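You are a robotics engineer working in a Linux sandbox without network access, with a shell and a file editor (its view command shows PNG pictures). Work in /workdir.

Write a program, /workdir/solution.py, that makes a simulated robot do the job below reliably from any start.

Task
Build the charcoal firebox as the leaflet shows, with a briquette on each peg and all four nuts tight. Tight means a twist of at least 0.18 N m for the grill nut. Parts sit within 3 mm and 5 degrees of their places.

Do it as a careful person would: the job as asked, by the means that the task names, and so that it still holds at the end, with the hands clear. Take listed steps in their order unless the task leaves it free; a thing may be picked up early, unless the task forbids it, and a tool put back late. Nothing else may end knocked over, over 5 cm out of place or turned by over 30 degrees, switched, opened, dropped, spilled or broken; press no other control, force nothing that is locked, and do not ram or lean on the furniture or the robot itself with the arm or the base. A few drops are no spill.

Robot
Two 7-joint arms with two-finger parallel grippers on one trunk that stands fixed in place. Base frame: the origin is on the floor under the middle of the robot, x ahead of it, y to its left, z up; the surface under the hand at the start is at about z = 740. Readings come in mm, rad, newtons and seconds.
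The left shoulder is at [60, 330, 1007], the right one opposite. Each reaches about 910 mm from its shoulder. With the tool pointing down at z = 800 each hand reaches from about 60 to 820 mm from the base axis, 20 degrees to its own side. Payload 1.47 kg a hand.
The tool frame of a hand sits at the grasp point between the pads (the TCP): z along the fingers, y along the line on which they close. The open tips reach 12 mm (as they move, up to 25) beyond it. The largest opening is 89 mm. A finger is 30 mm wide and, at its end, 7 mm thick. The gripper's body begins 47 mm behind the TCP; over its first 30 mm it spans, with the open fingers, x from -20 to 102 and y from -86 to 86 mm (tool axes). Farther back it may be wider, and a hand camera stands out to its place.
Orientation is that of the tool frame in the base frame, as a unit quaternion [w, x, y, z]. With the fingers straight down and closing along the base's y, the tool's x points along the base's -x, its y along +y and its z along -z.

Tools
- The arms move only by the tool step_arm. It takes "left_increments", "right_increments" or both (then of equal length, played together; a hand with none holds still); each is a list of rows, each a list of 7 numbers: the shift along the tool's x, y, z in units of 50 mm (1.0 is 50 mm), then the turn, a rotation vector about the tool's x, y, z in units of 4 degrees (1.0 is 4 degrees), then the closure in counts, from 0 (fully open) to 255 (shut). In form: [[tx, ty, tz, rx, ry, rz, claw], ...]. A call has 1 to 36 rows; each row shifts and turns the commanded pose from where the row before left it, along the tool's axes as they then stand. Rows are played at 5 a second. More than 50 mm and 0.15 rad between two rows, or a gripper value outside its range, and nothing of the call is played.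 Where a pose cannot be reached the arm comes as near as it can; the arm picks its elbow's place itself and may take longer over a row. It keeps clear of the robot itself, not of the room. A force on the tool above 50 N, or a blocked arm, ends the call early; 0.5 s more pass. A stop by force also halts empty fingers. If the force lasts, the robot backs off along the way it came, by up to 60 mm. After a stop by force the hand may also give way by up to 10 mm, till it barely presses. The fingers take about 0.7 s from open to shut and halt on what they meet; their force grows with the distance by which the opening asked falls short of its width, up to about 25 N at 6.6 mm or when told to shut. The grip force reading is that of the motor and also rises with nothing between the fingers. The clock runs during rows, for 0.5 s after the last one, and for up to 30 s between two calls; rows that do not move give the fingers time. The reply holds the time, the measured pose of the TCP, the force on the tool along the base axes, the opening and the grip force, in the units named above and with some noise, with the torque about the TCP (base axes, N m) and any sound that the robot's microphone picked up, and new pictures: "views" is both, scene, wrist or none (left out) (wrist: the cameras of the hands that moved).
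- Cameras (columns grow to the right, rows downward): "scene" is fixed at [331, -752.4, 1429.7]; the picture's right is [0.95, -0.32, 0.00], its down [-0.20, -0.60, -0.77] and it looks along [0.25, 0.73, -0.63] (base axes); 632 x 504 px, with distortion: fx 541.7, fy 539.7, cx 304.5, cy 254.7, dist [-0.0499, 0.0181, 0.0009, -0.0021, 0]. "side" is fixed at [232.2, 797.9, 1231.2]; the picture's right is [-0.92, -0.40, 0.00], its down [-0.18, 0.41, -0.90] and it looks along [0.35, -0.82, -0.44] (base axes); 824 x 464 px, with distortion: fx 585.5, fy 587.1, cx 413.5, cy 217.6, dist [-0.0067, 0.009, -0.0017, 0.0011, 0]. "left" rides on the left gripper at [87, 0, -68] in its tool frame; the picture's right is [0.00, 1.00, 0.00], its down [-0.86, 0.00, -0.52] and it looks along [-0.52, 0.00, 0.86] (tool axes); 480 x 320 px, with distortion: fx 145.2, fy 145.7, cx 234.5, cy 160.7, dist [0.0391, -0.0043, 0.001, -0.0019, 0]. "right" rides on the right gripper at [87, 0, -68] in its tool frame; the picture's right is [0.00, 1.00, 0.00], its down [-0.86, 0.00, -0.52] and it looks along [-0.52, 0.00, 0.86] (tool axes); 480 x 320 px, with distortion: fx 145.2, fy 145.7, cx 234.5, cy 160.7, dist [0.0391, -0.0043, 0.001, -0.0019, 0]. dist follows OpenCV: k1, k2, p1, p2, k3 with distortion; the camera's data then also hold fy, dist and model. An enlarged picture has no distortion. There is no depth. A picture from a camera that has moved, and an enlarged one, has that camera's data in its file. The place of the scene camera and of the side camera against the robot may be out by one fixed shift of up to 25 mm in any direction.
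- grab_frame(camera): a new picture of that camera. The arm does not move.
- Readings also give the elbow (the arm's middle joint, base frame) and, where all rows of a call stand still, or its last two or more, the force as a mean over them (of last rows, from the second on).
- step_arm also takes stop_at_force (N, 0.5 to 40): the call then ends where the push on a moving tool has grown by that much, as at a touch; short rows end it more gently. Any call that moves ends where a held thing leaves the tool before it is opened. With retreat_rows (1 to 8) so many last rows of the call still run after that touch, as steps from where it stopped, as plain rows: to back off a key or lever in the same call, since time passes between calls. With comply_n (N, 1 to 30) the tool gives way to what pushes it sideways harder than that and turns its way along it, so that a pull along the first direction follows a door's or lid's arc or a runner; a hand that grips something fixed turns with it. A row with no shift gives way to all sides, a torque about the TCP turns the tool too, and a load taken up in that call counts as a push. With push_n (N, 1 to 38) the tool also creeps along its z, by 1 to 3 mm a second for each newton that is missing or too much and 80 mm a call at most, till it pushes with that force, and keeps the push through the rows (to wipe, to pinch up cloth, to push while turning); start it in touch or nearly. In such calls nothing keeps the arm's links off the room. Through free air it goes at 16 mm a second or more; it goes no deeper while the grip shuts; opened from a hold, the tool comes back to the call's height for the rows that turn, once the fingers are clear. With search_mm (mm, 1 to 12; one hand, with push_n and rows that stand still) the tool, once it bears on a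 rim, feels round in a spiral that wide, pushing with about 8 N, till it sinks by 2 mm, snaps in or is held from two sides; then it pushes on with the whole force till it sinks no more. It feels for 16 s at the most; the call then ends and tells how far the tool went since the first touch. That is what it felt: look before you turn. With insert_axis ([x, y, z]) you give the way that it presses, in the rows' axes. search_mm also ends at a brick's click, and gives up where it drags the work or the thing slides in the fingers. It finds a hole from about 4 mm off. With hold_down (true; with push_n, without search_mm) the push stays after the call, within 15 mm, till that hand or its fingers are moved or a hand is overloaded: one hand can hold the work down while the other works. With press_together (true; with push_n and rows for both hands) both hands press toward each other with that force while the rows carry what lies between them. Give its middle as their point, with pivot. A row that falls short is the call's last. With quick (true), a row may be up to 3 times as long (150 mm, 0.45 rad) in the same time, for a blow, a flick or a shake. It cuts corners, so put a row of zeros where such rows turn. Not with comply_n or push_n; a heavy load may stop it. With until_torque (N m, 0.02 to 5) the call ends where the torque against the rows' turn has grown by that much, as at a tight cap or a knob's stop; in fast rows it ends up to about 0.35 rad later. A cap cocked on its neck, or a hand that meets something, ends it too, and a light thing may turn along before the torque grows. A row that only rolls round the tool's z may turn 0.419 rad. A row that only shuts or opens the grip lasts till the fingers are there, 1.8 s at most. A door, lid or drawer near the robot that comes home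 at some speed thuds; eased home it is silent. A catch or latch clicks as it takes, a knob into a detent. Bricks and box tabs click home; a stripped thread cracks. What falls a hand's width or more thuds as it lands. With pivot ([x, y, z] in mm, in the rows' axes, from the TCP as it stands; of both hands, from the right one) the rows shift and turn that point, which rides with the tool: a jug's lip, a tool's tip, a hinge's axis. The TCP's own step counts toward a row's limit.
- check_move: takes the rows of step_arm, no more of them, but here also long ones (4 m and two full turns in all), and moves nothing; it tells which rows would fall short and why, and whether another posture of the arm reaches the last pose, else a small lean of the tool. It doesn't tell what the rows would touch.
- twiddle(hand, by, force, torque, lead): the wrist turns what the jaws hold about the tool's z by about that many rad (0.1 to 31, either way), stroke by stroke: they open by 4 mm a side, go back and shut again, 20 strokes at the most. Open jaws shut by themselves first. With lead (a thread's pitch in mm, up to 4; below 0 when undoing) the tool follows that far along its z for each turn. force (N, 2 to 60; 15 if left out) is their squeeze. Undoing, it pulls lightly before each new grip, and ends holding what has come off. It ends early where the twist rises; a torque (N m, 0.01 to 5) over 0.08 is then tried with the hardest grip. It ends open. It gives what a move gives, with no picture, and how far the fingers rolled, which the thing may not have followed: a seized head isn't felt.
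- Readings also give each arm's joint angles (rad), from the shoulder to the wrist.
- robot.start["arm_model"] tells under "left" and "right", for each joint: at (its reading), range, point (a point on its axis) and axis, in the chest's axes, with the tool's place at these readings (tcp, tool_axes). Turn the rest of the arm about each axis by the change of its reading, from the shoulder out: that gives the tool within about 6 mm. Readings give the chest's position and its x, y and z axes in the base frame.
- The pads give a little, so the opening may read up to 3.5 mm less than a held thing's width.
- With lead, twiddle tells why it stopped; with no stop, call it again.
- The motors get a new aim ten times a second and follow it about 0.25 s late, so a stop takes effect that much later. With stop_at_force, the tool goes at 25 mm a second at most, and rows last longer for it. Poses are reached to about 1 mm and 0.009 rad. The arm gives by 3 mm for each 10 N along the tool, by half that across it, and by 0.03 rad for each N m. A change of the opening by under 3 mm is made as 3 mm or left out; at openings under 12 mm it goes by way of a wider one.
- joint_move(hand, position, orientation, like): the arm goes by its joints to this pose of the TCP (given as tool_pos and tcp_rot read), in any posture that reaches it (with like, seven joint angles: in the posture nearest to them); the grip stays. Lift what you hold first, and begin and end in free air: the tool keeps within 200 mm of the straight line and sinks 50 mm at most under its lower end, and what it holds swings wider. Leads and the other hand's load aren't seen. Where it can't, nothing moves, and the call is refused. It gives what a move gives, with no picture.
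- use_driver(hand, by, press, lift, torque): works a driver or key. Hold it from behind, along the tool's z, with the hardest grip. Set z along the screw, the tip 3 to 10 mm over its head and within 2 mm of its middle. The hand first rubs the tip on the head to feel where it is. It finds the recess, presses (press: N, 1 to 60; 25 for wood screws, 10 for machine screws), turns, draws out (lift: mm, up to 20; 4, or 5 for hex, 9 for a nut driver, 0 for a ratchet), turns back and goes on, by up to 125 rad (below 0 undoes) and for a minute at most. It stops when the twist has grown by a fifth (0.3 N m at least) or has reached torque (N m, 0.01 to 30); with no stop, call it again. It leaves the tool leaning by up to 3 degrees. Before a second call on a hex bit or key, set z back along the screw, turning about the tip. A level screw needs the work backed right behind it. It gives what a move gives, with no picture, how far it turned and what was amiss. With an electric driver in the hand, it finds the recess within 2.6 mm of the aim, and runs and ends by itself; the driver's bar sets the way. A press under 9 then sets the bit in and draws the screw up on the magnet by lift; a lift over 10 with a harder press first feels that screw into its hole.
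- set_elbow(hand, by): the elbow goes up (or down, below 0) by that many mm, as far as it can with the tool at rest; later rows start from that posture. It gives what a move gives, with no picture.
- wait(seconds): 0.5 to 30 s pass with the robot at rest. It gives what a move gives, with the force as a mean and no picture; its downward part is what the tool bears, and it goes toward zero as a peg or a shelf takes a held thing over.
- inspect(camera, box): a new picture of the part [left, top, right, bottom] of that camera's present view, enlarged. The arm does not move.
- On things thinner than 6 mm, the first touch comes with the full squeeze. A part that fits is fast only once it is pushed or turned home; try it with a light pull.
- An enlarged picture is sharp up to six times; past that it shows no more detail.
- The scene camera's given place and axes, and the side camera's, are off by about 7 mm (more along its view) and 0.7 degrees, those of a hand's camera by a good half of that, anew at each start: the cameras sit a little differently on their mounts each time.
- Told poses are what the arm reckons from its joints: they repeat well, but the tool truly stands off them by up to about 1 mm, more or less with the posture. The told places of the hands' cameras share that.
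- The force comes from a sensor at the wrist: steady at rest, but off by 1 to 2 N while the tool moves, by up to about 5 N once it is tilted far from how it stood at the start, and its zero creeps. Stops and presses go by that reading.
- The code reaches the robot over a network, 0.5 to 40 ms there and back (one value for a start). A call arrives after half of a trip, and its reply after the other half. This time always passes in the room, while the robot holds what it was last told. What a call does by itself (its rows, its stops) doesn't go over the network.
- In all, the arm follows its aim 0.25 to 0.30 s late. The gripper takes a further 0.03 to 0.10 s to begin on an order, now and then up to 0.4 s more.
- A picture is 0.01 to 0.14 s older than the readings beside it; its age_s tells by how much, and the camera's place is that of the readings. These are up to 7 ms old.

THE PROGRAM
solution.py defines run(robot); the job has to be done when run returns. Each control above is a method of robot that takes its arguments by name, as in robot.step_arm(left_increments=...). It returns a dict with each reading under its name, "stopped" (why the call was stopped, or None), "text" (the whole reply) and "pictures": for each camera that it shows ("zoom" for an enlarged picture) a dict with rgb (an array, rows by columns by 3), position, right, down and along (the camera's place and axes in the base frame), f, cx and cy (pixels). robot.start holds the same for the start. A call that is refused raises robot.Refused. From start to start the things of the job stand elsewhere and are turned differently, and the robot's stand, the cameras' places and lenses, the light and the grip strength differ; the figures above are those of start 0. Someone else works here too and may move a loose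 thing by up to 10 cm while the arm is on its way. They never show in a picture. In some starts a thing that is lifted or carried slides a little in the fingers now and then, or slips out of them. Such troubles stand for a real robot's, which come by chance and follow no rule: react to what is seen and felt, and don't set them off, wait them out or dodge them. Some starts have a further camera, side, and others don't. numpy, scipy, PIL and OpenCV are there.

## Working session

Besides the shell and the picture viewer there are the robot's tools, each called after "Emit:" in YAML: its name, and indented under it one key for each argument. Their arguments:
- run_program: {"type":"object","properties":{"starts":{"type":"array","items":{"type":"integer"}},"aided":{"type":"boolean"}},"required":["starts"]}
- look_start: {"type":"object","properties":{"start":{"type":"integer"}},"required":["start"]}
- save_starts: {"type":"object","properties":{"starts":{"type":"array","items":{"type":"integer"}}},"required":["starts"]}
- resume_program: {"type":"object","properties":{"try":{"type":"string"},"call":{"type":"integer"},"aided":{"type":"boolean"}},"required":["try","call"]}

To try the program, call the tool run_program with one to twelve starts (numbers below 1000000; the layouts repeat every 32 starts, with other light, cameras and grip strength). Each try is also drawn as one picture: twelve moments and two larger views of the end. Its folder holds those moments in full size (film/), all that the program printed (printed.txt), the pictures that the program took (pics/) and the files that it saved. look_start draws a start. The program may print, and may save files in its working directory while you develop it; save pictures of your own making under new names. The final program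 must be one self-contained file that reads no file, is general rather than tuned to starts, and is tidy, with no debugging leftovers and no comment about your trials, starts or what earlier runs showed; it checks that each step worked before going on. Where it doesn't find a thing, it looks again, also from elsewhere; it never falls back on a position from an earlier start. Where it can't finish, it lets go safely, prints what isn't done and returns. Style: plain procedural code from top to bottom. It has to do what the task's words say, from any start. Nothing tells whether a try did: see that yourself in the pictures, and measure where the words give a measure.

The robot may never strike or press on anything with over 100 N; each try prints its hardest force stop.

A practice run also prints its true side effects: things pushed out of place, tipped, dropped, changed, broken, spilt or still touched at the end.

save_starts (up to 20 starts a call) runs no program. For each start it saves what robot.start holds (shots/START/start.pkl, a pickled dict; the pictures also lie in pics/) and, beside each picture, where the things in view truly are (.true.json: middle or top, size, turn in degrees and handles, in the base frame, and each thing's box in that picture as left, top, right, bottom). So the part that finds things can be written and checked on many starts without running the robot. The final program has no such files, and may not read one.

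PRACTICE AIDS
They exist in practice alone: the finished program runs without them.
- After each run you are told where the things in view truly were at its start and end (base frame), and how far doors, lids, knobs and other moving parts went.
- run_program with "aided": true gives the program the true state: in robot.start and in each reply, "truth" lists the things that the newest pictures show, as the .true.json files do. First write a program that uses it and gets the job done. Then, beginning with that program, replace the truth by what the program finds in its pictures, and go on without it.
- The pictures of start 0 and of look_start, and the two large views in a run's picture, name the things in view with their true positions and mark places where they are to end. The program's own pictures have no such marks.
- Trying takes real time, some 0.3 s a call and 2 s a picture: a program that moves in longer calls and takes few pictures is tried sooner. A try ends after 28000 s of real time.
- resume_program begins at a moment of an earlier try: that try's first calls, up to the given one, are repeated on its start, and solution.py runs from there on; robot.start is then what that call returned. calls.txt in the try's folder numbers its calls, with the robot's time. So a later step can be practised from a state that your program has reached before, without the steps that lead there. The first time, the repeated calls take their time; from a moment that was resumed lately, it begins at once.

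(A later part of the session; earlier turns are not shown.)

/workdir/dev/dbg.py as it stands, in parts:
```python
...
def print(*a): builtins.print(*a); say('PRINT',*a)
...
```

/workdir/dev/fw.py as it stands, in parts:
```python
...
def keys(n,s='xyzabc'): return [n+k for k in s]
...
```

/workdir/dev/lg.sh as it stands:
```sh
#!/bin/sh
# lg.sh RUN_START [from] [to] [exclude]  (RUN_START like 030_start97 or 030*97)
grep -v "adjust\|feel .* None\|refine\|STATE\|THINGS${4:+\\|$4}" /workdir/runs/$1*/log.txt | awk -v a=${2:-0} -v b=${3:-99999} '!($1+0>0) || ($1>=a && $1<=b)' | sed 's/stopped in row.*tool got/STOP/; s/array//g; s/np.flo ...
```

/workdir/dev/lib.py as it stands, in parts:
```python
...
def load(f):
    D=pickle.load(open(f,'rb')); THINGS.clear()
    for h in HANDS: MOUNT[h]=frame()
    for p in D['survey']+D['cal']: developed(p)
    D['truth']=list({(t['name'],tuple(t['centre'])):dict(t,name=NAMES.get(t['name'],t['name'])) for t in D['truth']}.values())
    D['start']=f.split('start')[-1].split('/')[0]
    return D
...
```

```bash
cd /workdir && sed -n 624,650p runs/035_start112/log.txt | cut -c1-230; echo ------; sed -n 617,690p runs/035_start119/log.txt | grep -v refine | cut -c1-230
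```

```text
 447  649.7 STEP 11 side panel
 447  649.7 STATE advance side panel
 451  657.2 there side panel 0.68 0.42
 451  657.2 refit side panel [0.68, 0.68, 0.68, 0.53, 0.68, 0.67] [-0.1 -0.3  1.5] [720.7 254.6 749.3] tilt 1.8 yaw -89.9
 451  657.2 plan side panel left 4.1 18 [718.2 254.9 827.7] tilt 1.8 yaw 90.1 hearth [ 529.5 -118.7  844.7] tilt 0.1 yaw 176.7
 454  662.1 feel left None [0.4 0.9 0.1] [ 0.1 -0.4  0.5]
 455  662.1 refine side panel [(0.69, 0.0), (0.7, 0.9)]
 455  662.1 last look 0.69 [0.6 0.1]
 455  662.1 adjust [ -0.03  -1.26 -10.01] 1.26 [-0.22 -0.19 -0.14]
 456  663.4 feel left None [-0.3  0.2  0. ] [ 0.2 -0.7  0.7]
 456  663.4 adjust [ 0.27 -0.16 -0.01] 0.27 [-0.22 -0.19 -0.14]
 457  665.4 feel left None [ 0.  -0.2  0. ] [ 0.2 -0.8  0.4]
 458  666.5 feel left None [0.3 0.2 0. ] [-0.2 -0.2  0.6]
 459  667.8 shut 2.1 2
 462  670.9 refine side panel [(0.55, 0.0), (0.46, 15.3), (0.48, 10.6), (0.49, 7.5)]
 462  670.9 grip [ 0.3  0.2 -0.1] [ 0.1 -0.6 -0.1] 0.55
 462  670.9 room 5.7 72
 464  677.5 STOPPED step_arm stopped in row 8 (left hand): the held thing left the tool; the commanded pose is now the measured one
 464  677.5 TEXT heard: thud
 465  679.0 PRINT Looking again, as the side panel slipped out of the fingers.
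 471  684.3 look around side panel [653.19 124.31 956.49]
 471  684.3 near side panel 0.19 [672.6 255.1 747.5] tilt 2.3 yaw -90.0
 471  684.3 near side panel 0.25 [720.6 255.2 747.5] tilt 1.9 yaw -90.3
 471  684.3 refine side panel [(0.15, 0.0), (0.16, 3.3)]
 471  684.3 find side panel 0.82 0.99 [623.9 187.9 776.6] tilt 102.8 yaw 95.9
 471  684.3 STATE advance side panel
 475  692.1 there side panel 0.67 0.42
------
 443  675.5 STEP 10 side panel
 443  675.5 STATE advance side panel
 447  682.0 there side panel 0.71 0.42
 447  682.0 refit side panel [0.71, 0.7, 0.71, 0.53, 0.71, 0.7] [-0.1  0.3  1.1] [721.5 306.7 748.9] tilt 1.6 yaw -89.9
 447  682.0 plan side panel left 4.4 18 [719.3 306.5 827.3] tilt 1.6 yaw 90.1 hearth [611.2  12.8 844.9] tilt 0.1 yaw 102.8
 450  687.1 feel left None [-0.8 -0.4  0.1] [0.  0.2 0.1]
 451  687.1 last look 0.64 [0.4 0. ]
 451  687.1 adjust [  1.17   0.01 -10.  ] 1.17 [-0.07  0.14 -0.11]
 452  688.4 feel left None [ 0.3  0.4 -0.3] [-0.2  0.2 -0.1]
 452  688.4 adjust [-0.33 -0.39  0.3 ] 0.39 [-0.07  0.14 -0.11]
 453  690.2 feel left None [ 0.  -0.2  0.4] [-0.2  0.   0.4]
 454  691.5 feel left None [ 0.2 -0.1 -0.2] [-0.2  0.2  0.4]
 455  692.9 shut 2.1 2
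 458  696.0 grip [-24.4   0.6 -10.7] [ 0.2 -2.9  0.4] 0.49
 458  696.0 room 2.6 75
 460  701.2 feel left stopped in row 5 (left hand): the force on the tool changed by as much as was asked; the commanded pose now lies on the row's line, as far along as the tool got [0.2 0.5 1.8] [-0.3  0.4  0.2]
 462  703.6 TEXT right hand out of reach, approached as far as the arm can: row 1
 462  703.6 elbow right [1.145, -0.756, -0.735, 3.007, 0.251, -0.002, -2.754]
 465  705.4 grip [25.  -0.2  9.3] [-0.3  3.4 -0.5] 0.73
 465  705.4 build [0.87 0.14] 0.62 [0.73, 0.75, 0.73] [-0.  -0.3  0.4] [array([-0.3,  1. , -0.4]), array([ 0.7, -0.4,  0.1])]
 465  705.4 room 7.8 81
 465  705.4 adjust [ -4.03  27.69 -34.05] 27.74 [ 3.1   0.24 -0.72]
 466  709.4 feel left None [ 0.6 -0.7  4.8] [-0.5 -0.1  4. ]
 466  709.4 adjust [-1.41  2.22 -3.61] 2.23 [ 1.09  0.67 -0.14]
 467  710.1 feel left None [0.2 1.  0.3] [-0.8  0.9  4.3]
 467  710.1 adjust [-0.2  -1.37 -0.53] 1.38 [-0.3   0.02 -0.07]
 468  710.9 feel left None [ 0.1 -1.  -0.7] [-0.3  0.7  4.1]
 468  710.9 adjust [0.09 0.83 0.51] 0.84 [-0.46  0.   -0.15]
 469  711.7 feel left None [-0.1  0.2 -0.6] [-0.4  0.4  3.7]
 469  711.7 adjust [-0.14 -0.49  0.46] 0.5 [-0.63 -0.02  0.34]
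 470  712.5 feel left None [-0.5  0.6 -1.6] [0.3 0.4 2.8]
 471  714.8 feel left None [0.  0.  1.5] [0.2 0.5 3.6]
 471  714.8 peck [0. 0.] 0.0 -7.1
 472  719.2 feel left stopped in row 20 (left hand): the force on the tool changed by as much as was asked; the commanded pose now lies on the row's line, as far along as the tool got [ 0.1  1.5 14.2] [0.8 1.9 1.2]
 472  719.2 short 16.6
 473  724.0 feel left None [-0.5  0.3  0.4] [-0.2  0.2 -1.4]
 473  724.0 room 7.8 81
 474  724.9 TEXT right hand out of reach, approached as far as the arm can: row 1
 474  724.9 elbow right [1.159, -0.316, -0.833, 2.217, 0.408, 0.672, -2.796]
 477  732.6 feel left None [-0.2  0.9 -0.1] [-0.2 -0.2 -1.2]
 480  737.0 grip [ 14.5   0.2 -22.6] [  0.1 -31.6  -0. ] 0.58
 480  737.0 build [0.13 0.14] 0.57 [0.61, 0.7, 0.58] [-0.2 -0.2  0.3] [array([0.2, 0.2, 0.5]), array([ 0.8, -0.7,  0.1])]
 480  737.0 room -16.0 167
 480  737.0 PRINT Trying again, as the side panel sits badly in the fingers.
 481  737.0 grip [ 0.9 -1.3 -0.5] [1.4 0.1 0.7] 0.72
 482  740.4 TEXT right hand out of reach, approached as far as the arm can: row 1
 482  740.4 elbow right [0.145, -0.503, 0.492, 2.588, 0.218, 0.248, 2.262]
 485  748.9 feel left None [0.2 0.4 0.3] [-0.4 -0.2 -1.2]
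 486  748.9 grip [ 0.4 -0.5 -0.5] [0.  0.2 0.2] 0.71
 486  748.9 adjust [ -0.84  -0.16 -15.84] 0.84 [0.   0.05 0.16]
 487  750.6 feel left stopped in row 4 (left hand): the force on the tool changed by as much as was asked; the commanded pose now lies on the row's line, as far along as the tool got [ 1.1 -1.2  7.2] [-0.5  0.1  0.3]
 489  752.7 STATE advance side panel
 490  757.0 off goal left [ 330.  400. 1010.] tilt 0.0 yaw 160.0 [ 325.5  400.2 1009.5] tilt 0.4 yaw 160.4 [0.129, -0.754, -0.297, 2.522, -0.199, 1.354, -0.389]
 494  763.3 there side panel 0.21 0.42
 494  763.3 refit side panel [0.21, 0.2, 0.21, 0.21, 0.19, 0.18] [ 7.4  2.8 -3. ] [ 393.7 -231.1  787.3] tilt 31.3 yaw 102.1
 494  763.3 PRINT Looking again, as the side panel is not where it was.
 495  764.4 TEXT right hand out of reach, approached as far as the arm can: row 1
 495  764.4 elbow right [0.178, -0.113, 0.712, 2.278, -0.508, 1.372, 2.723]
 501  770.6 look around side panel [ 391.12 -256.26  827.95]
 501  770.6 near side panel 0.0 [722.  306.5 747.7] tilt 0.0 yaw -89.9
```

View /workdir/runs/035_start112/film.png

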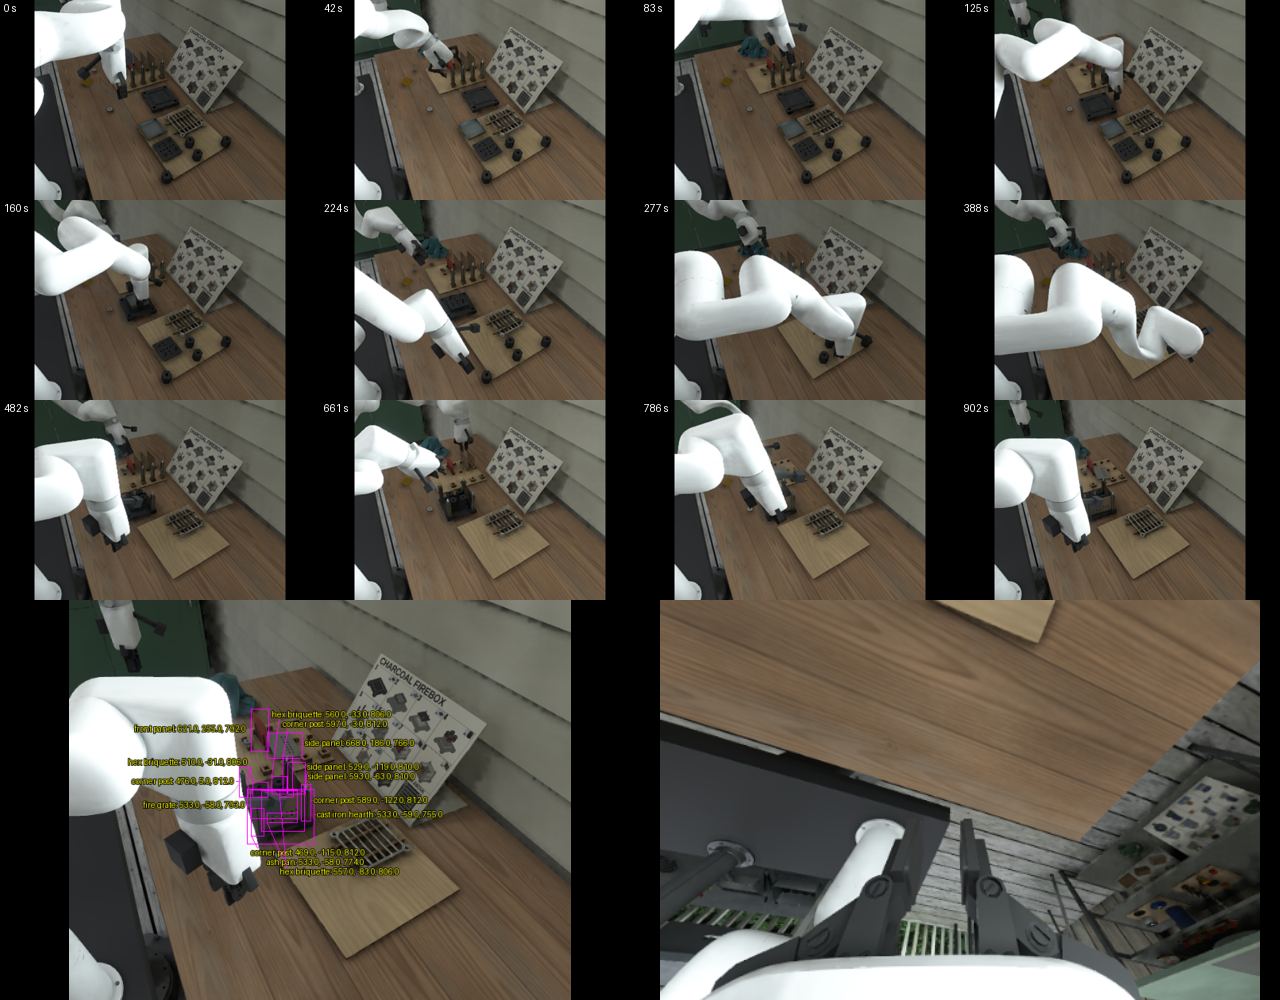

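```bash
cd /workdir && grep -n "PRINT\|STEP" runs/035_start117/log.txt | awk '{$1=$1};1' | cut -c1-110 | awk '{k=$0; sub(/^[0-9]+: *[0-9]+ [0-9.]+ /,"",k); if (k!=p) print; p=k}' | head -60
```

```text
35: 27 43.2 STEP 0 ash pan
220: 149 241.2 STEP 1 grate
266: 182 285.0 STEP 2 briquette
314: 217 334.4 STEP 3 briquette
328: 230 353.2 PRINT Trying again, as the fingers missed the briquette.
333: 235 360.6 PRINT Looking again, as the briquette is not where it was.
431: 312 463.6 STEP 4 briquette
478: 346 510.8 STEP 5 briquette
528: 392 594.7 PRINT Trying again, as the right hand fell short of its goal.
552: 413 626.5 PRINT Looking again, as the briquette is not under the hand.
606: 456 681.6 STEP 6 post
648: 489 734.9 STEP 7 post
691: 520 774.0 STEP 8 post
706: 535 795.9 PRINT Looking again, as the post slipped out of the fingers.
716: 545 805.7 PRINT Looking again, as the post is not where it was.
791: 608 901.5 STEP 9 post
837: 642 955.4 STEP 10 side panel
883: 676 1014.6 STEP 11 side panel
932: 710 1074.7 STEP 12 side panel
975: 740 1121.4 STEP 13 front panel
1018: 771 1174.3 STEP 14 slide
1036: 789 1215.0 PRINT Trying again, as a hand has no free way.
1068: 821 1265.7 PRINT Looking again, as the slide slipped out of the fingers.
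1093: 846 1311.3 PRINT Trying again, as a hand has no free way.
1308:1056 1671.0 PRINT Trying again, as the left hand fell short of its goal.
1341:1080 1703.1 PRINT Looking again, as the slide slipped out of the fingers.
1503:1205 1920.8 STEP 15 grill
1600:1266 2033.2 PRINT Trying again, as the grill would not go in.
1614:1280 2055.8 PRINT Looking again, as the grill is not where it was.
2584:1751 3182.2 PRINT Trying again, as a hand was stopped on its way (stopped in row 12 (right hand): the arm
2639:1780 3242.9 PRINT Looking again, as the grill is not where it was.
2792:1865 3417.8 PRINT Not done: grill, nut, nut, nut, nut.
```

View /workdir/runs/035_start117/film.png

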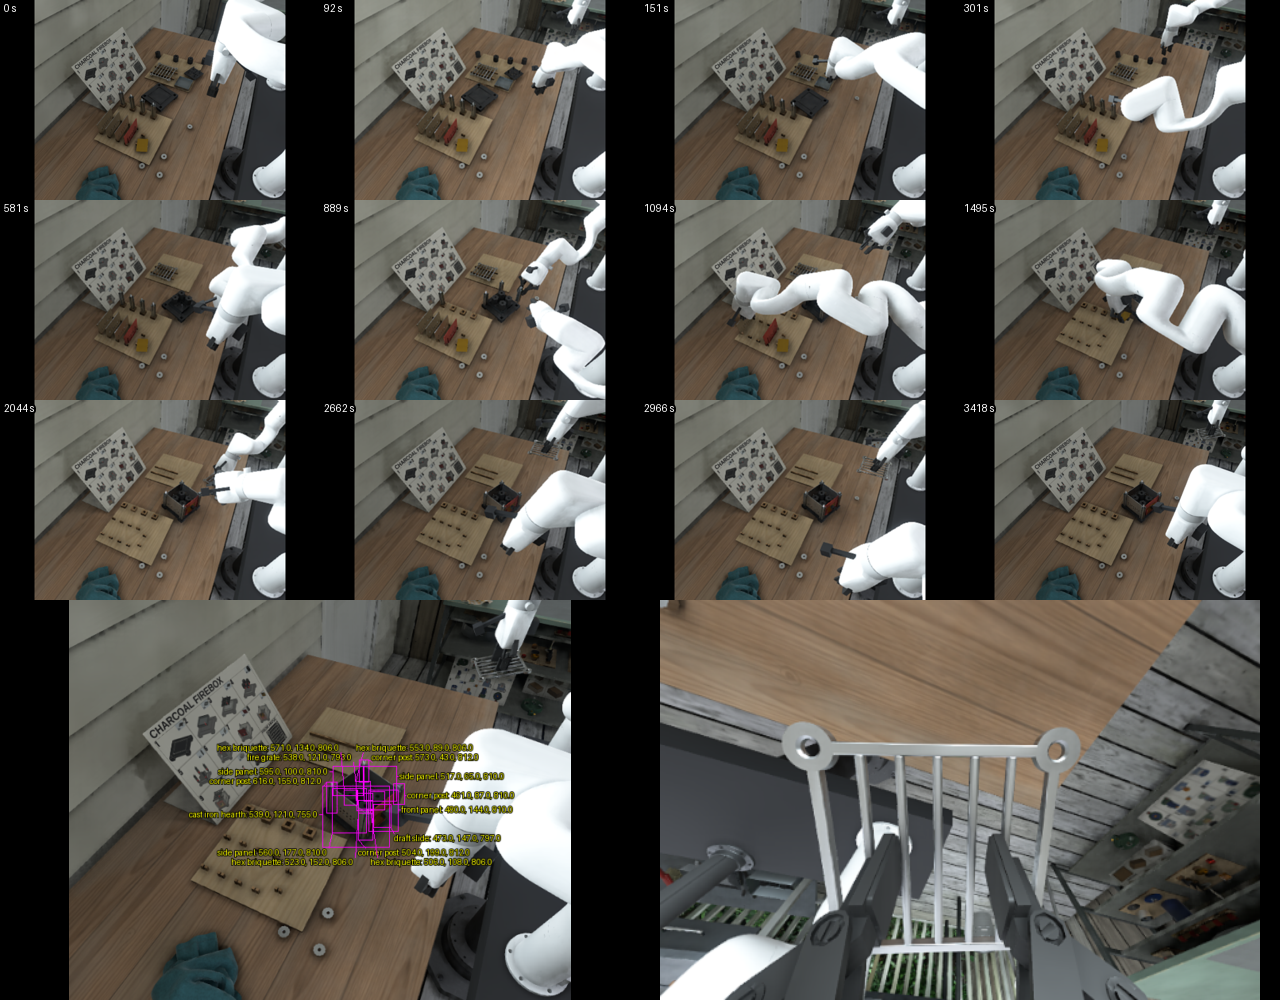

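```bash
cd /workdir && N=70 W=200 dev/lg.sh 035_start117 520 608 "feel\|near"; ls runs/035_start117/v05[3-9]* runs/035_start117/v060*
```

```text
 520 774.0 build [0.23 0.12] 0.51 [0.73] [ 0.1 -0.8 0.6] []
 520 774.0 there post 0.73 0.1
 520 774.0 seat post 0.73 0.5 0.3
 520 774.0 STEP 8 post
 524 780.3 there post 0.73 0.42
 524 780.3 refit post [0.73, 0.73, 0.73, 0.73] [0.5 0.3 0.8] [764.6 250.4 750.8] tilt 0.1 yaw -88.9
 524 780.3 plan post left 4.6 32.0 [764.3 250.4 841.7] tilt 7.9 yaw -178.9 hearth [461.2 85.6 843.7] tilt 8.1 yaw 159.1
 528 785.2 last look 0.67 [0.7 0. ]
 532 790.9 shut 18.0 18
 534 794.4 STOPPED step_arm stopped in row 2 (left hand): the held thing left the tool; the commanded pose is now the measured one
 535 795.9 PRINT Looking again, as the post slipped out of the fingers.
 541 800.8 look around post [764.97 249.53 860.23]
 541 800.8 board rack 0.58 [0.4 0. ]
 545 805.7 there post 0.11 0.42
 545 805.7 refit post [0.11, 0.11, 0.07, 0.08] [-6.1 -7.3 -3. ] [696.4 242.1 746.7] tilt 2.1 yaw -89.8
 545 805.7 PRINT Looking again, as the post is not where it was.
 551 810.8 look around post [700.27 249.49 809.67]
 551 810.8 board rack 0.61 [0.2 0. ]
 551 810.8 find post 0.52 0.72 [619.8 248.9 772.7] tilt 90.0 yaw 90.7
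 555 819.5 there post 0.57 0.42
 555 819.5 refit post [0.57, 0.57, 0.54, 0.54] [7.3 0.3 2.4] [627.2 249.1 774.8] tilt 89.8 yaw 90.9
 555 819.5 plan post left 86.2 32.0 [697.1 250.1 796. ] tilt 0.2 yaw -179.2 table [ 397.1 -187.1 770. ] tilt 0.0 yaw 135.0
 559 825.9 last look 0.48 [0.5 0. ]
 563 831.8 shut 18.0 18
 566 835.0 grip [16.8 -0.3 1.2] [-0.1 -0.1 -0. ] 0.54
 570 844.7 grip [ 0.1 0.2 -0.5] [-0.1 0.4 -0. ] 0.53
 580 861.7 there post 0.66 0.42
 580 861.7 refit post [0.66, 0.63, 0.66, 0.64] [-0.1 0.4 -1. ] [ 347.4 -137.6 749. ] tilt 89.9 yaw 48.9
 580 861.7 plan post right 62.6 32.0 [ 406.6 -199.3 771.1] tilt 35.2 yaw 136.1 hearth [453.7 64.8 838.2] tilt 55.0 yaw -110.9
 582 864.6 TEXT right hand out of reach, approached as far as the arm can: row 1
 582 864.6 elbow right [0.763, -0.154, 0.387, 2.648, -0.771, 0.997, 2.183]
 585 869.0 last look 0.59 [0.3 0.2]
 589 874.5 shut 18.0 18
 592 877.7 grip [ 0.2 0.4 -0.4] [ 0.4 0. -0. ] 0.35
 592 877.7 room 14.6 317
 597 888.6 grip [-0.2 0.1 0.7] [ 0.2 -0.2 -0.3] 0.57
 597 888.6 build [0.73 0.09] 0.57 [0.57] [-0. -0.1 0.1] []
 597 888.6 room 14.9 317
 602 896.3 peck [0. 0.] 0.0 -6.8
 604 898.9 short -0.1
 608 901.5 build [0.37 0.12] 0.53 [0.62] [-0.1 -0.3 0.1] []
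 608 901.5 there post 0.62 0.21
 608 901.5 seat post 0.62 0.9 0.3
 608 901.5 STEP 9 post
runs/035_start117/v0545_refit.jpg
runs/035_start117/v0555_refit.jpg
runs/035_start117/v0559_last.jpg
runs/035_start117/v0566_grip.jpg
runs/035_start117/v0570_grip.jpg
runs/035_start117/v0580_refit.jpg
runs/035_start117/v0585_last.jpg
runs/035_start117/v0592_grip.jpg
runs/035_start117/v0597_build.jpg
runs/035_start117/v0597_grip.jpg
runs/035_start117/v0608_build.jpg
```

```bash
cd /workdir && R=runs/035_start117; python - <<'E'
import cv2,numpy as np
R='runs/035_start117/'
ims=[cv2.imread(R+f) for f in ('v0580_refit.jpg','v0597_build.jpg')]
print([i.shape for i in ims])
cv2.imwrite('pics/a.png',np.vstack(ims))
E
```

```text
[(320, 960, 3), (320, 960, 3)]
```

View /workdir/pics/a.png

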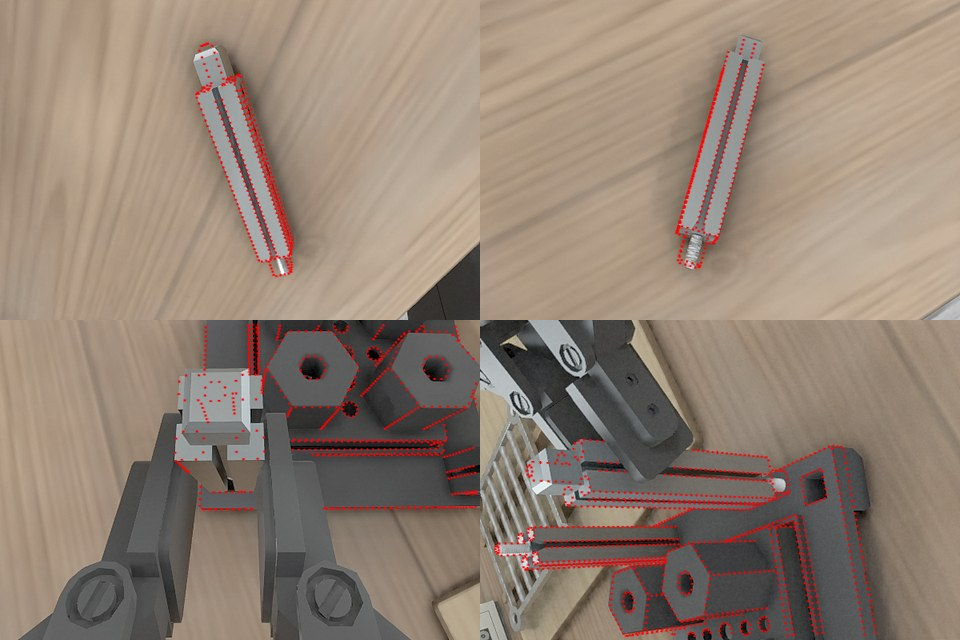

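```bash
cd /workdir
N=45 W=210 dev/lg.sh 035_start117 771 850 "feel\|near\|there"; echo; N=30 W=210 dev/lg.sh 035_start117 1036 1080 "feel\|near\|there"
```

```text
 771 1174.3 build [0.72 0.17] 0.58 [0.62] [-0.1 -0. 0. ] []
 771 1174.3 seat front panel 0.62 1.0 0.3
 771 1174.3 STEP 14 slide
 775 1188.7 refit slide [0.72, 0.69, 0.34, 0.3, 0.72] [-5.7 -0.4 0.2] [627.4 431.2 765.5] tilt 89.9 yaw -65.9
 775 1188.7 plan slide left 64.6 78.0 [592.7 415.8 777.5] tilt 0.1 yaw -156.0 table [ 420. -146.7 767.8] tilt 25.0 yaw 90.0
 777 1194.6 TEXT left hand out of reach, approached as far as the arm can: row 1
 777 1194.6 elbow left [-1.229, 0.276, 0.792, 2.803, -0.286, -0.621, -1.503]
 780 1199.6 last look 0.68 [0.2 0.1]
 784 1205.7 shut 64.1 64
 787 1208.8 grip [0.4 0.1 0.5] [-0.3 -0.5 -0.2] 0.68
 789 1215.0 PRINT Trying again, as a hand has no free way.
 790 1215.0 grip [-0.1 0.1 0. ] [-0.1 -0.1 -0.1] 0.7
 792 1217.2 PRINT Trying again, as a hand has no free way.
 793 1217.2 grip [0. 0. 0.1] [-0.1 0. -0.1] 0.7
 795 1219.5 PRINT Trying again, as a hand has no free way.
 796 1219.5 grip [-0. -0. 0.] [-0. -0. -0.] 0.69
 798 1221.8 PRINT Trying again, as a hand has no free way.
 805 1237.6 refit slide [0.72, 0.71, 0.72, 0.72, 0.72] [0.1 0.3 0.7] [627.6 432.3 765.7] tilt 90.0 yaw -65.7
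 805 1237.6 plan slide left 77.4 78.0 [588.3 414.7 776.6] tilt 25.0 yaw -155.8 table [ 414.1 -144.1 768.9] tilt 0.0 yaw 135.0
 807 1244.6 TEXT left hand out of reach, approached as far as the arm can: row 1
 807 1244.6 elbow left [-1.077, 0.215, 0.62, 2.817, -0.368, -0.628, -1.412]
 810 1249.3 last look 0.72 [0.8 0. ]
 814 1255.6 shut 64.1 64
 817 1258.8 grip [-0.1 0.1 0.1] [0.4 0.1 0.4] 0.65
 819 1261.7 TEXT left hand out of reach, approached as far as the arm can: row 1
 819 1261.7 elbow left [0.108, 0.274, -0.276, 2.339, -0.318, 0.124, 0.585]
 820 1264.2 STOPPED step_arm stopped in row 10 (left hand): the held thing left the tool; the commanded pose is now the measured one
 820 1264.2 TEXT heard: thud
 821 1265.7 PRINT Looking again, as the slide slipped out of the fingers.
 827 1270.2 look around slide [521.12 155.87 927.69]
 827 1270.2 find slide 0.74 0.77 [600.4 252.9 748.6] tilt 65.0 yaw -102.1
 831 1284.8 refit slide [0.57, 0.57, 0.65, 0.65, 0.65] [0.5 0.3 0.6] [600.9 253.2 749. ] tilt 64.8 yaw -102.0
 831 1284.8 plan slide left 87.3 78.0 [573.3 259.1 778.3] tilt 25.2 yaw 167.9 table [ 420. -147.7 770.1] tilt 25.0 yaw 90.0
 833 1292.0 TEXT left hand out of reach, approached as far as the arm can: row 1
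 833 1292.0 elbow left [-0.925, 0.393, 0.377, 2.585, -1.312, -0.658, -1.03]
 836 1299.0 last look 0.7 [0.6 0.1]
 840 1304.7 shut 64.1 64
 843 1307.8 grip [-0.1 0.1 0.4] [ 0.1 0.3 -0.1] 0.65
 845 1310.3 TEXT left hand out of reach, approached as far as the arm can: row 1
 845 1310.3 elbow left [-0.15, 0.723, 0.414, 1.45, -0.264, 1.477, 0.106]
 846 1311.3 PRINT Trying again, as a hand has no free way.
 848 1313.7 grip [-0.1 -0.2 0.2] [0.5 0. 0.2] 0.67
 850 1316.0 PRINT Trying again, as a hand has no free way.

1037 1634.6 refit slide [0.64, 0.62, 0.64, 0.62, 0.64] [0.1 0. 0.4] [600.5 254.5 749.9] tilt 65.0 yaw -101.2
1037 1634.6 plan slide left 158.8 72.0 [566.7 261.4 777.9] tilt 0.2 yaw 168.6 table [ 414.1 -144.1 768.9] tilt 0.0 yaw 135.0
1039 1642.9 TEXT left hand out of reach, approached as far as the arm can: row 1
1039 1642.9 elbow left [-1.452, 0.553, 0.892, 2.62, -1.271, -0.407, -1.203]
1042 1648.7 last look 0.75 [1.7 0.1]
1046 1655.0 shut 64.1 64
1049 1658.1 grip [-0.1 -0.1 0.7] [ 0.3 -0. -0. ] 0.69
1051 1660.4 TEXT left hand out of reach, approached as far as the arm can: row 1
1051 1660.4 elbow left [0.415, 0.867, -0.534, 1.278, -2.693, -1.11, 2.782]
1052 1663.4 TEXT left hand out of reach, approached as far as the arm can: row 11 (row 11: joint 6, 7 at its end (1 is at the shoulder); short by 6.0 mm and 0.0 rad)
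1053 1664.2 TEXT left hand out of reach, approached as far as the arm can: row 1
1053 1664.2 elbow left [0.942, 1.08, -0.761, 0.541, -2.478, -1.637, 3.06]
1055 1667.4 reposture left [1.719, 0.302, -2.199, 2.084, -2.887, -1.25, 2.201]
1056 1671.0 TEXT left hand out of reach, approached as far as the arm can: row 13 (row 13: joint 6, 7 at its end (1 is at the shoulder); short by 34.0 mm and 0.035 rad)
1056 1671.0 off goal left [ 414.1 -144.2 819.6] tilt 0.3 yaw 135.0 [ 410.5 -112.1 876.7] tilt 0.2 yaw 136.6 [1.049, 1.3, -1.117, 0.431, -2.089, -1.635, 3.047]
1056 1671.0 PRINT Trying again, as the left hand fell short of its goal.
1057 1671.0 grip [0.6 0.2 4.4] [-0.1 -1.9 -0.1] 0.66
1059 1673.2 TEXT left hand out of reach, approached as far as the arm can: row 1
1059 1673.2 elbow left [1.049, 1.3, -1.117, 0.431, -2.089, -1.635, 3.047]
1060 1674.2 TEXT left hand out of reach, approached as far as the arm can: row 1 (row 1: joint 6, 7 at its end (1 is at the shoulder); short by 12.0 mm and 0.0 rad)
1061 1675.2 TEXT left hand out of reach, approached as far as the arm can: row 1
1061 1675.2 elbow left [1.077, 1.326, -1.178, 0.464, -2.019, -1.6, 3.026]
1063 1679.0 reposture left [1.477, 0.454, -2.091, 2.11, -2.737, -1.292, 2.011]
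1064 1682.7 TEXT left hand out of reach, approached as far as the arm can: row 13 (row 13: joint 6 at its end (1 is at the shoulder); short by 22.0 mm and 0.017 rad)
1064 1682.7 off goal left [ 413.5 -143.2 823.9] tilt 1.9 yaw 134.9 [ 410.9 -122.3 877.4] tilt 2.3 yaw 135.7 [1.131, 1.295, -1.26, 0.562, -1.963, -1.607, 2.965]
1064 1682.7 PRINT Trying again, as the left hand fell short of its goal.
1065 1682.7 grip [ 0. -0.3 0.3] [-0.1 -0.3 -0.1] 0.66
1067 1684.9 TEXT left hand out of reach, approached as far as the arm can: row 1
1067 1684.9 elbow left [1.138, 1.293, -1.26, 0.576, -1.967, -1.604, 2.96]
1068 1685.7 TEXT left hand out of reach, approached as far as the arm can: row 1 (row 1: joint 6 at its end (1 is at the shoulder); short by 19.0 mm and 0.0 rad)
```

```bash
cd /workdir && for s in 113 118; do n=$(grep "no free way" runs/035_start$s/log.txt | head -1 | awk '{print $1}'); N=14 W=200 dev/lg.sh 035_start$s $((n-18)) $((n+8)) "feel\|near\|there\|TEXT"; echo; done; N=12 W=200 dev/lg.sh 035_start112 170 200 "near\|there\|TEXT"; echo;  N=12 W=200 dev/lg.sh 035_start117 217 245 "near\|there\|TEXT"; echo; N=14 W=200 dev/lg.sh 035_start119 166 195 "near\|there\|TEXT"
```

```text
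 1 1.1 elbow right [1.115, -0.401, -0.653, 2.227, -0.253, 1.25, -2.557]
 1 1.1 PRINT Trying again, as a hand has no free way.
 1 1.1 PRINT Trying again, as a hand has no free way.

 280 440.1 build [0.39 0.13] 0.63 [0.55] [0.1 0.1 0.1] []
 280 440.1 seat briquette 0.55 0.3 0.5
 280 440.1 STEP 5 briquette
 284 450.0 refit briquette [0.65, 0.65, 0.65, 0.65, 0.35] [-0.5 0.2 -0.6] [ 844.5 -295.6 743.6] tilt 18.4 yaw 25.3
 284 450.0 plan briquette right 34.6 47.0 [ 841.6 -303.6 795. ] tilt 25.5 yaw 172.1 hearth [495.7 152.4 835.9] tilt 39.9 yaw 124.6
 288 454.7 last look 0.69 [1. 0.]
 292 460.2 shut 32.9 33
 295 463.3 grip [0.6 0.1 0.6] [-0.1 -0.3 0.2] 0.72
 295 463.3 room 6.4 16
 297 467.2 PRINT Trying again, as a hand has no free way.
 298 467.2 grip [-0.1 0. 0. ] [-0. -0.1 0.1] 0.68
 301 473.4 grip [ 0.2 -0.3 0.3] [-0.2 -0. -0. ] 0.61

 170 259.5 build [0.36 0.03] 0.68 [0.5] [-0. 0.1 0. ] []
 170 259.5 seat briquette 0.5 1.5 0.9
 170 259.5 STEP 3 briquette
 174 265.5 refit briquette [0.67, 0.65, 0.67, 0.65, 0.65] [-0.1 -0.1 -1.7] [ 629.5 -436.3 746.2] tilt 0.1 yaw 1.2
 174 265.5 plan briquette right 1.3 47.0 [ 629.4 -436.3 791.6] tilt 0.1 yaw 151.2 hearth [559.6 -35.5 832. ] tilt 0.0 yaw -123.5
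 178 270.4 last look 0.66 [1.2 0.3]
 183 277.2 shut 0.0 33
 184 278.3 PRINT Trying again, as the fingers missed the briquette.
 189 285.2 refit briquette [0.04, 0.04, 0.03, 0.02, 0.17] [-12.7 2.1 -0.8] [ 595.8 -436.3 763.8] tilt 85.4 yaw 8.9
 189 285.2 PRINT Looking again, as the briquette is not where it was.
 195 290.9 look around briquette [ 628.34 -436.16 766.24]
 195 290.9 board board 0.6 [0.5 0. ]

 217 334.4 build [0.45 0.04] 0.5 [0.32] [-0.1 -0.1 0.1] []
 217 334.4 seat briquette 0.32 1.9 0.8
 217 334.4 STEP 3 briquette
 221 340.9 refit briquette [0.71, 0.69, 0.71, 0.69, 0.71] [ 0.2 -0.2 -0.8] [ 624.1 -273.4 747.1] tilt 0.0 yaw 32.3
 221 340.9 plan briquette right 2.3 47.0 [ 624.1 -273.4 792.6] tilt 0.0 yaw -177.7 hearth [571.5 135.3 832.4] tilt 0.0 yaw -141.1
 225 346.2 last look 0.66 [0.7 0.1]
 229 351.9 shut 0.0 33
 230 353.2 PRINT Trying again, as the fingers missed the briquette.
 235 360.6 refit briquette [0.06, 0.06, 0.04, 0.03, 0.17] [ 2.6 4. -3.4] [ 606.1 -269.7 762.9] tilt 87.6 yaw 6.0
 235 360.6 PRINT Looking again, as the briquette is not where it was.
 241 366.0 look around briquette [ 623.43 -273.42 767.15]
 241 366.0 board board 0.68 [0.5 0. ]

 166 271.9 build [0.47 0.09] 0.62 [0.61] [ 0. -0.2 -0.1] []
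 166 271.9 seat grate 0.61 0.5 0.3
 166 271.9 STEP 2 briquette
 170 278.7 refit briquette [0.63, 0.62, 0.63, 0.62, 0.62] [ 0.1 -0.2 -1.3] [ 528.7 -394.2 755.1] tilt 89.7 yaw 174.0
 170 278.7 plan briquette right 52.3 52.0 [ 493.5 -389.9 768.8] tilt 44.7 yaw 173.6 hearth [580.2 -6.8 821.7] tilt 44.9 yaw -77.3
 172 282.5 elbow right [-0.367, -0.272, 0.41, 2.787, -0.935, 0.37, 0.773]
 175 285.9 last look 0.01 [0.2 0.1]
 175 285.9 PRINT Looking again, as the briquette is not under the hand.
 176 287.3 elbow right [-2.621, -0.337, 2.407, 2.85, -0.283, -0.778, 0.309]
 178 295.2 reposture right [0.264, -0.77, -0.389, 2.508, -0.271, 1.368, -0.318]
 184 299.5 look around briquette [ 508.8 -391.84 755.04]
 184 299.5 find briquette 0.67 0.99 [ 441.5 -437.9 756.3] tilt 90.0 yaw -6.4
 188 307.4 refit briquette [0.66, 0.66, 0.66, 0.66, 0.66] [ 0. 0. -0.5] [ 441.5 -438.1 755.9] tilt 90.2 yaw -5.7
 188 307.4 plan briquette right 47.4 52.0 [ 476.9 -441.8 769.3] tilt 45.2 yaw 174.2 hearth [573.3 -29.1 821.7] tilt 45.0 yaw -137.4
```

```bash
cd /workdir && N=16 W=220 dev/lg.sh 035_start117 346 425 "near\|there"; echo; N=30 W=200 dev/lg.sh 035_start117 1262 1285 "near\|there"; ls runs/035_start112/v01[78]* runs/035_start117/v02[23]* runs/035_start119/v017* runs/035_start117/v04[01]*
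```

```text
 346 510.8 build [0.16 0.06] 0.56 [0.49] [-0. 0.3 0.1] []
 346 510.8 seat briquette 0.49 1.4 0.2
 346 510.8 STEP 5 briquette
 350 526.3 refit briquette [0.58, 0.58, 0.58, 0.58, 0.58] [ 0.4 -0.2 -0.7] [ 851.9 -244.9 743.2] tilt 14.8 yaw 41.1
 350 526.3 plan briquette right 30.0 47.0 [ 852.5 -250.5 785.8] tilt 28.1 yaw -171.6 table [336.4 100. 781.9] tilt 40.0 yaw -150.0
 354 535.9 last look 0.69 [0.7 0.1]
 358 541.6 shut 32.8 33
 361 544.7 grip [-0.2 0. -0.5] [ 0.3 -0.7 -0. ] 0.71
 365 553.4 grip [ 0.2 0.2 -0.3] [ 0.2 -0.1 0. ] 0.61
 371 564.4 TEXT right hand out of reach, approached as far as the arm can: row 1
 371 564.4 elbow right [1.822, 0.461, -0.476, 2.325, 1.421, -0.351, -0.578]
 374 567.9 TEXT right hand out of reach, approached as far as the arm can: row 1
 374 567.9 elbow right [-0.093, 0.438, 1.038, 2.037, 3.004, -0.513, -2.599]
 376 569.9 refit briquette [0.66, 0.65, 0.66, 0.65, 0.65] [ 0.7 -0.1 -0.9] [346.2 104.8 738.8] tilt 0.2 yaw -60.2
 376 569.9 plan briquette right 11.1 47.0 [346.3 104.9 784.3] tilt 0.2 yaw -150.2 hearth [524.5 153.1 831.9] tilt 0.1 yaw -141.1
 380 575.6 last look 0.64 [1. 0.2]

1265 2031.8 feel right STOP [0.1 0.1 4.4] [ 0.3 1. -0.4]
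1265 2031.8 peck [0. 0.] 0.0 -2.5
1265 2031.8 short 13.5
1266 2033.2 PRINT Trying again, as the grill would not go in.
1268 2035.6 grip [-0. -0.1 -0.1] [ 0.2 -0.2 -0. ] 0.71
1271 2040.6 grip [0.4 0.1 0.2] [-0.1 -0.2 0.1] 0.66
1273 2043.7 feel right STOP [-0.5 0.4 2.1] [ 0.2 1.3 -1.7]
1280 2055.8 refit grill [0.11, 0.11, 0.11, 0.11] [ 4.4 -3.7 -3.5] [ 408.9 -183.4 744.8] tilt 1.3 yaw -110.5
1280 2055.8 PRINT Looking again, as the grill is not where it was.
runs/035_start112/v0170_build.jpg
runs/035_start112/v0174_refit.jpg
runs/035_start112/v0178_last.jpg
runs/035_start112/v0189_refit.jpg
runs/035_start117/v0221_refit.jpg
runs/035_start117/v0225_last.jpg
runs/035_start117/v0235_refit.jpg
runs/035_start117/v0408_refit.jpg
runs/035_start117/v0413_last.jpg
runs/035_start119/v0170_refit.jpg
runs/035_start119/v0175_last.jpg
```

```bash
cd /workdir && ls shots | head -40 | tr '\n' ' '; f=$(ls shots/*/pics/*scene.true.json shots/*/*scene.true.json 2>/dev/null | head -1); echo $f; python - "$f" <<'E'
import json,sys
d=json.load(open(sys.argv[1]))
L=d if isinstance(d,list) else d.get('things',d)
seen=set()
for t in L:
    if t['name'] not in seen: seen.add(t['name']); print(t)
E
python - <<'E'
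import pickle,glob
f=glob.glob('/workdir/shots/*/start.pkl')[0]
d=pickle.load(open(f,'rb')); print(d.keys()); 
for k,v in d['arm_model']['left'].items(): print(k,v)
E
python - <<'E'
import cv2,numpy as np
R='/workdir/runs/035_start112/'
import glob
fs=sorted(glob.glob(R+'v0451_refit.jpg')+glob.glob(R+'v0506_refit.jpg'))
cv2.imwrite('/workdir/pics/a.png',np.vstack([cv2.imread(f) for f in fs]))
E
```

```text
0 1 10 11 12 13 14 15 16 17 18 19 2 20 21 22 23 24 25 26 27 28 29 3 30 31 4 5 6 7 8 9 shots/0/pics/000_scene.true.json
{'name': 'cast iron hearth', 'centre': [638.0, 14.0, 755.0], 'size': [150.0, 150.0, 30.0], 'yaw': 178.0, 'tilt': 0, 'foot_top_z': [740.0, 770.0], 'box': [280, 217, 378, 287]}
{'name': 'corner post', 'centre': [580.0, 155.0, 810.0], 'size': [18.0, 18.0, 120.0], 'yaw': -90.0, 'tilt': 0, 'foot_top_z': [750.0, 870.0], 'box': [269, 168, 282, 215]}
{'name': 'side panel', 'centre': [672.0, 305.0, 792.0], 'size': [111.0, 2.0, 88.0], 'yaw': -90.0, 'tilt': 2, 'foot_top_z': [748.0, 836.0], 'box': [287, 132, 304, 180]}
{'name': 'front panel', 'centre': [621.0, 305.0, 792.0], 'size': [111.0, 7.0, 88.0], 'yaw': -90.0, 'tilt': 2, 'foot_top_z': [748.0, 836.0], 'box': [268, 136, 285, 192]}
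{'name': 'draft slide', 'centre': [417.0, 290.0, 744.0], 'size': [64.0, 18.0, 50.0], 'yaw': 28.0, 'tilt': 65, 'foot_top_z': [726.0, 763.0], 'box': [172, 191, 206, 205]}
{'name': 'ash pan', 'centre': [501.0, -136.0, 756.0], 'size': [90.0, 90.0, 16.0], 'yaw': -84.0, 'tilt': 0, 'foot_top_z': [748.0, 764.0], 'box': [248, 291, 318, 349]}
{'name': 'fire grate', 'centre': [539.0, -289.0, 766.0], 'size': [90.0, 90.0, 37.0], 'yaw': -94.0, 'tilt': 0, 'foot_top_z': [748.0, 785.0], 'box': [300, 353, 376, 415]}
{'name': 'hex briquette', 'centre': [483.0, -385.0, 768.0], 'size': [33.0, 38.0, 40.0], 'yaw': 53.0, 'tilt': 0, 'foot_top_z': [748.0, 788.0], 'box': [311, 424, 338, 465]}
dict_keys(['stopped', 'text', 't', 'left_tool_pos', 'left_tcp_rot', 'left_wrist_force', 'left_moment', 'left_gripper_width', 'left_gripper_force', 'left_joint angles', 'left_elbow', 'right_tool_pos', 'right_tcp_rot', 'right_wrist_force', 'right_moment', 'right_gripper_width', 'right_gripper_force', 'right_joint angles', 'right_elbow', 'chest position', 'chest axes', 'pictures', 'arm_model'])
at [1.11527, -0.66706, -0.62814, 2.17311, -0.37228, 1.53798, -2.5316]
range [[-3.05433, 3.05433], [-2.02458, 2.05949], [-3.05433, 3.05433], [-0.05236, 3.15905], [-3.05433, 3.05433], [-1.65806, 3.10669], [-3.05433, 3.05433]]
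point [[60.0, 330.0, 0.0], [60.0, 330.0, 0.0], [-19.8, 492.8, 230.2], [22.6, 476.4, 256.5], [321.4, 302.2, 317.4], [321.4, 302.2, 317.4], [383.7, 258.7, 220.5]]
axis [[0.0, 0.0, -1.0], [0.898, 0.44, 0.0], [0.2722, -0.5556, -0.7856], [0.5235, 0.7706, -0.3636], [-0.8195, 0.5721, 0.0326], [0.5724, 0.8199, 0.0], [-0.0001, 0.0001, 1.0]]
slides [False, False, False, False, False, False, False]
tcp [383.7, 258.7, 70.7]
tool_axes [[-1.0, -0.0005, -0.0001], [-0.0005, 1.0, -0.0001], [0.0001, -0.0001, -1.0]]
```

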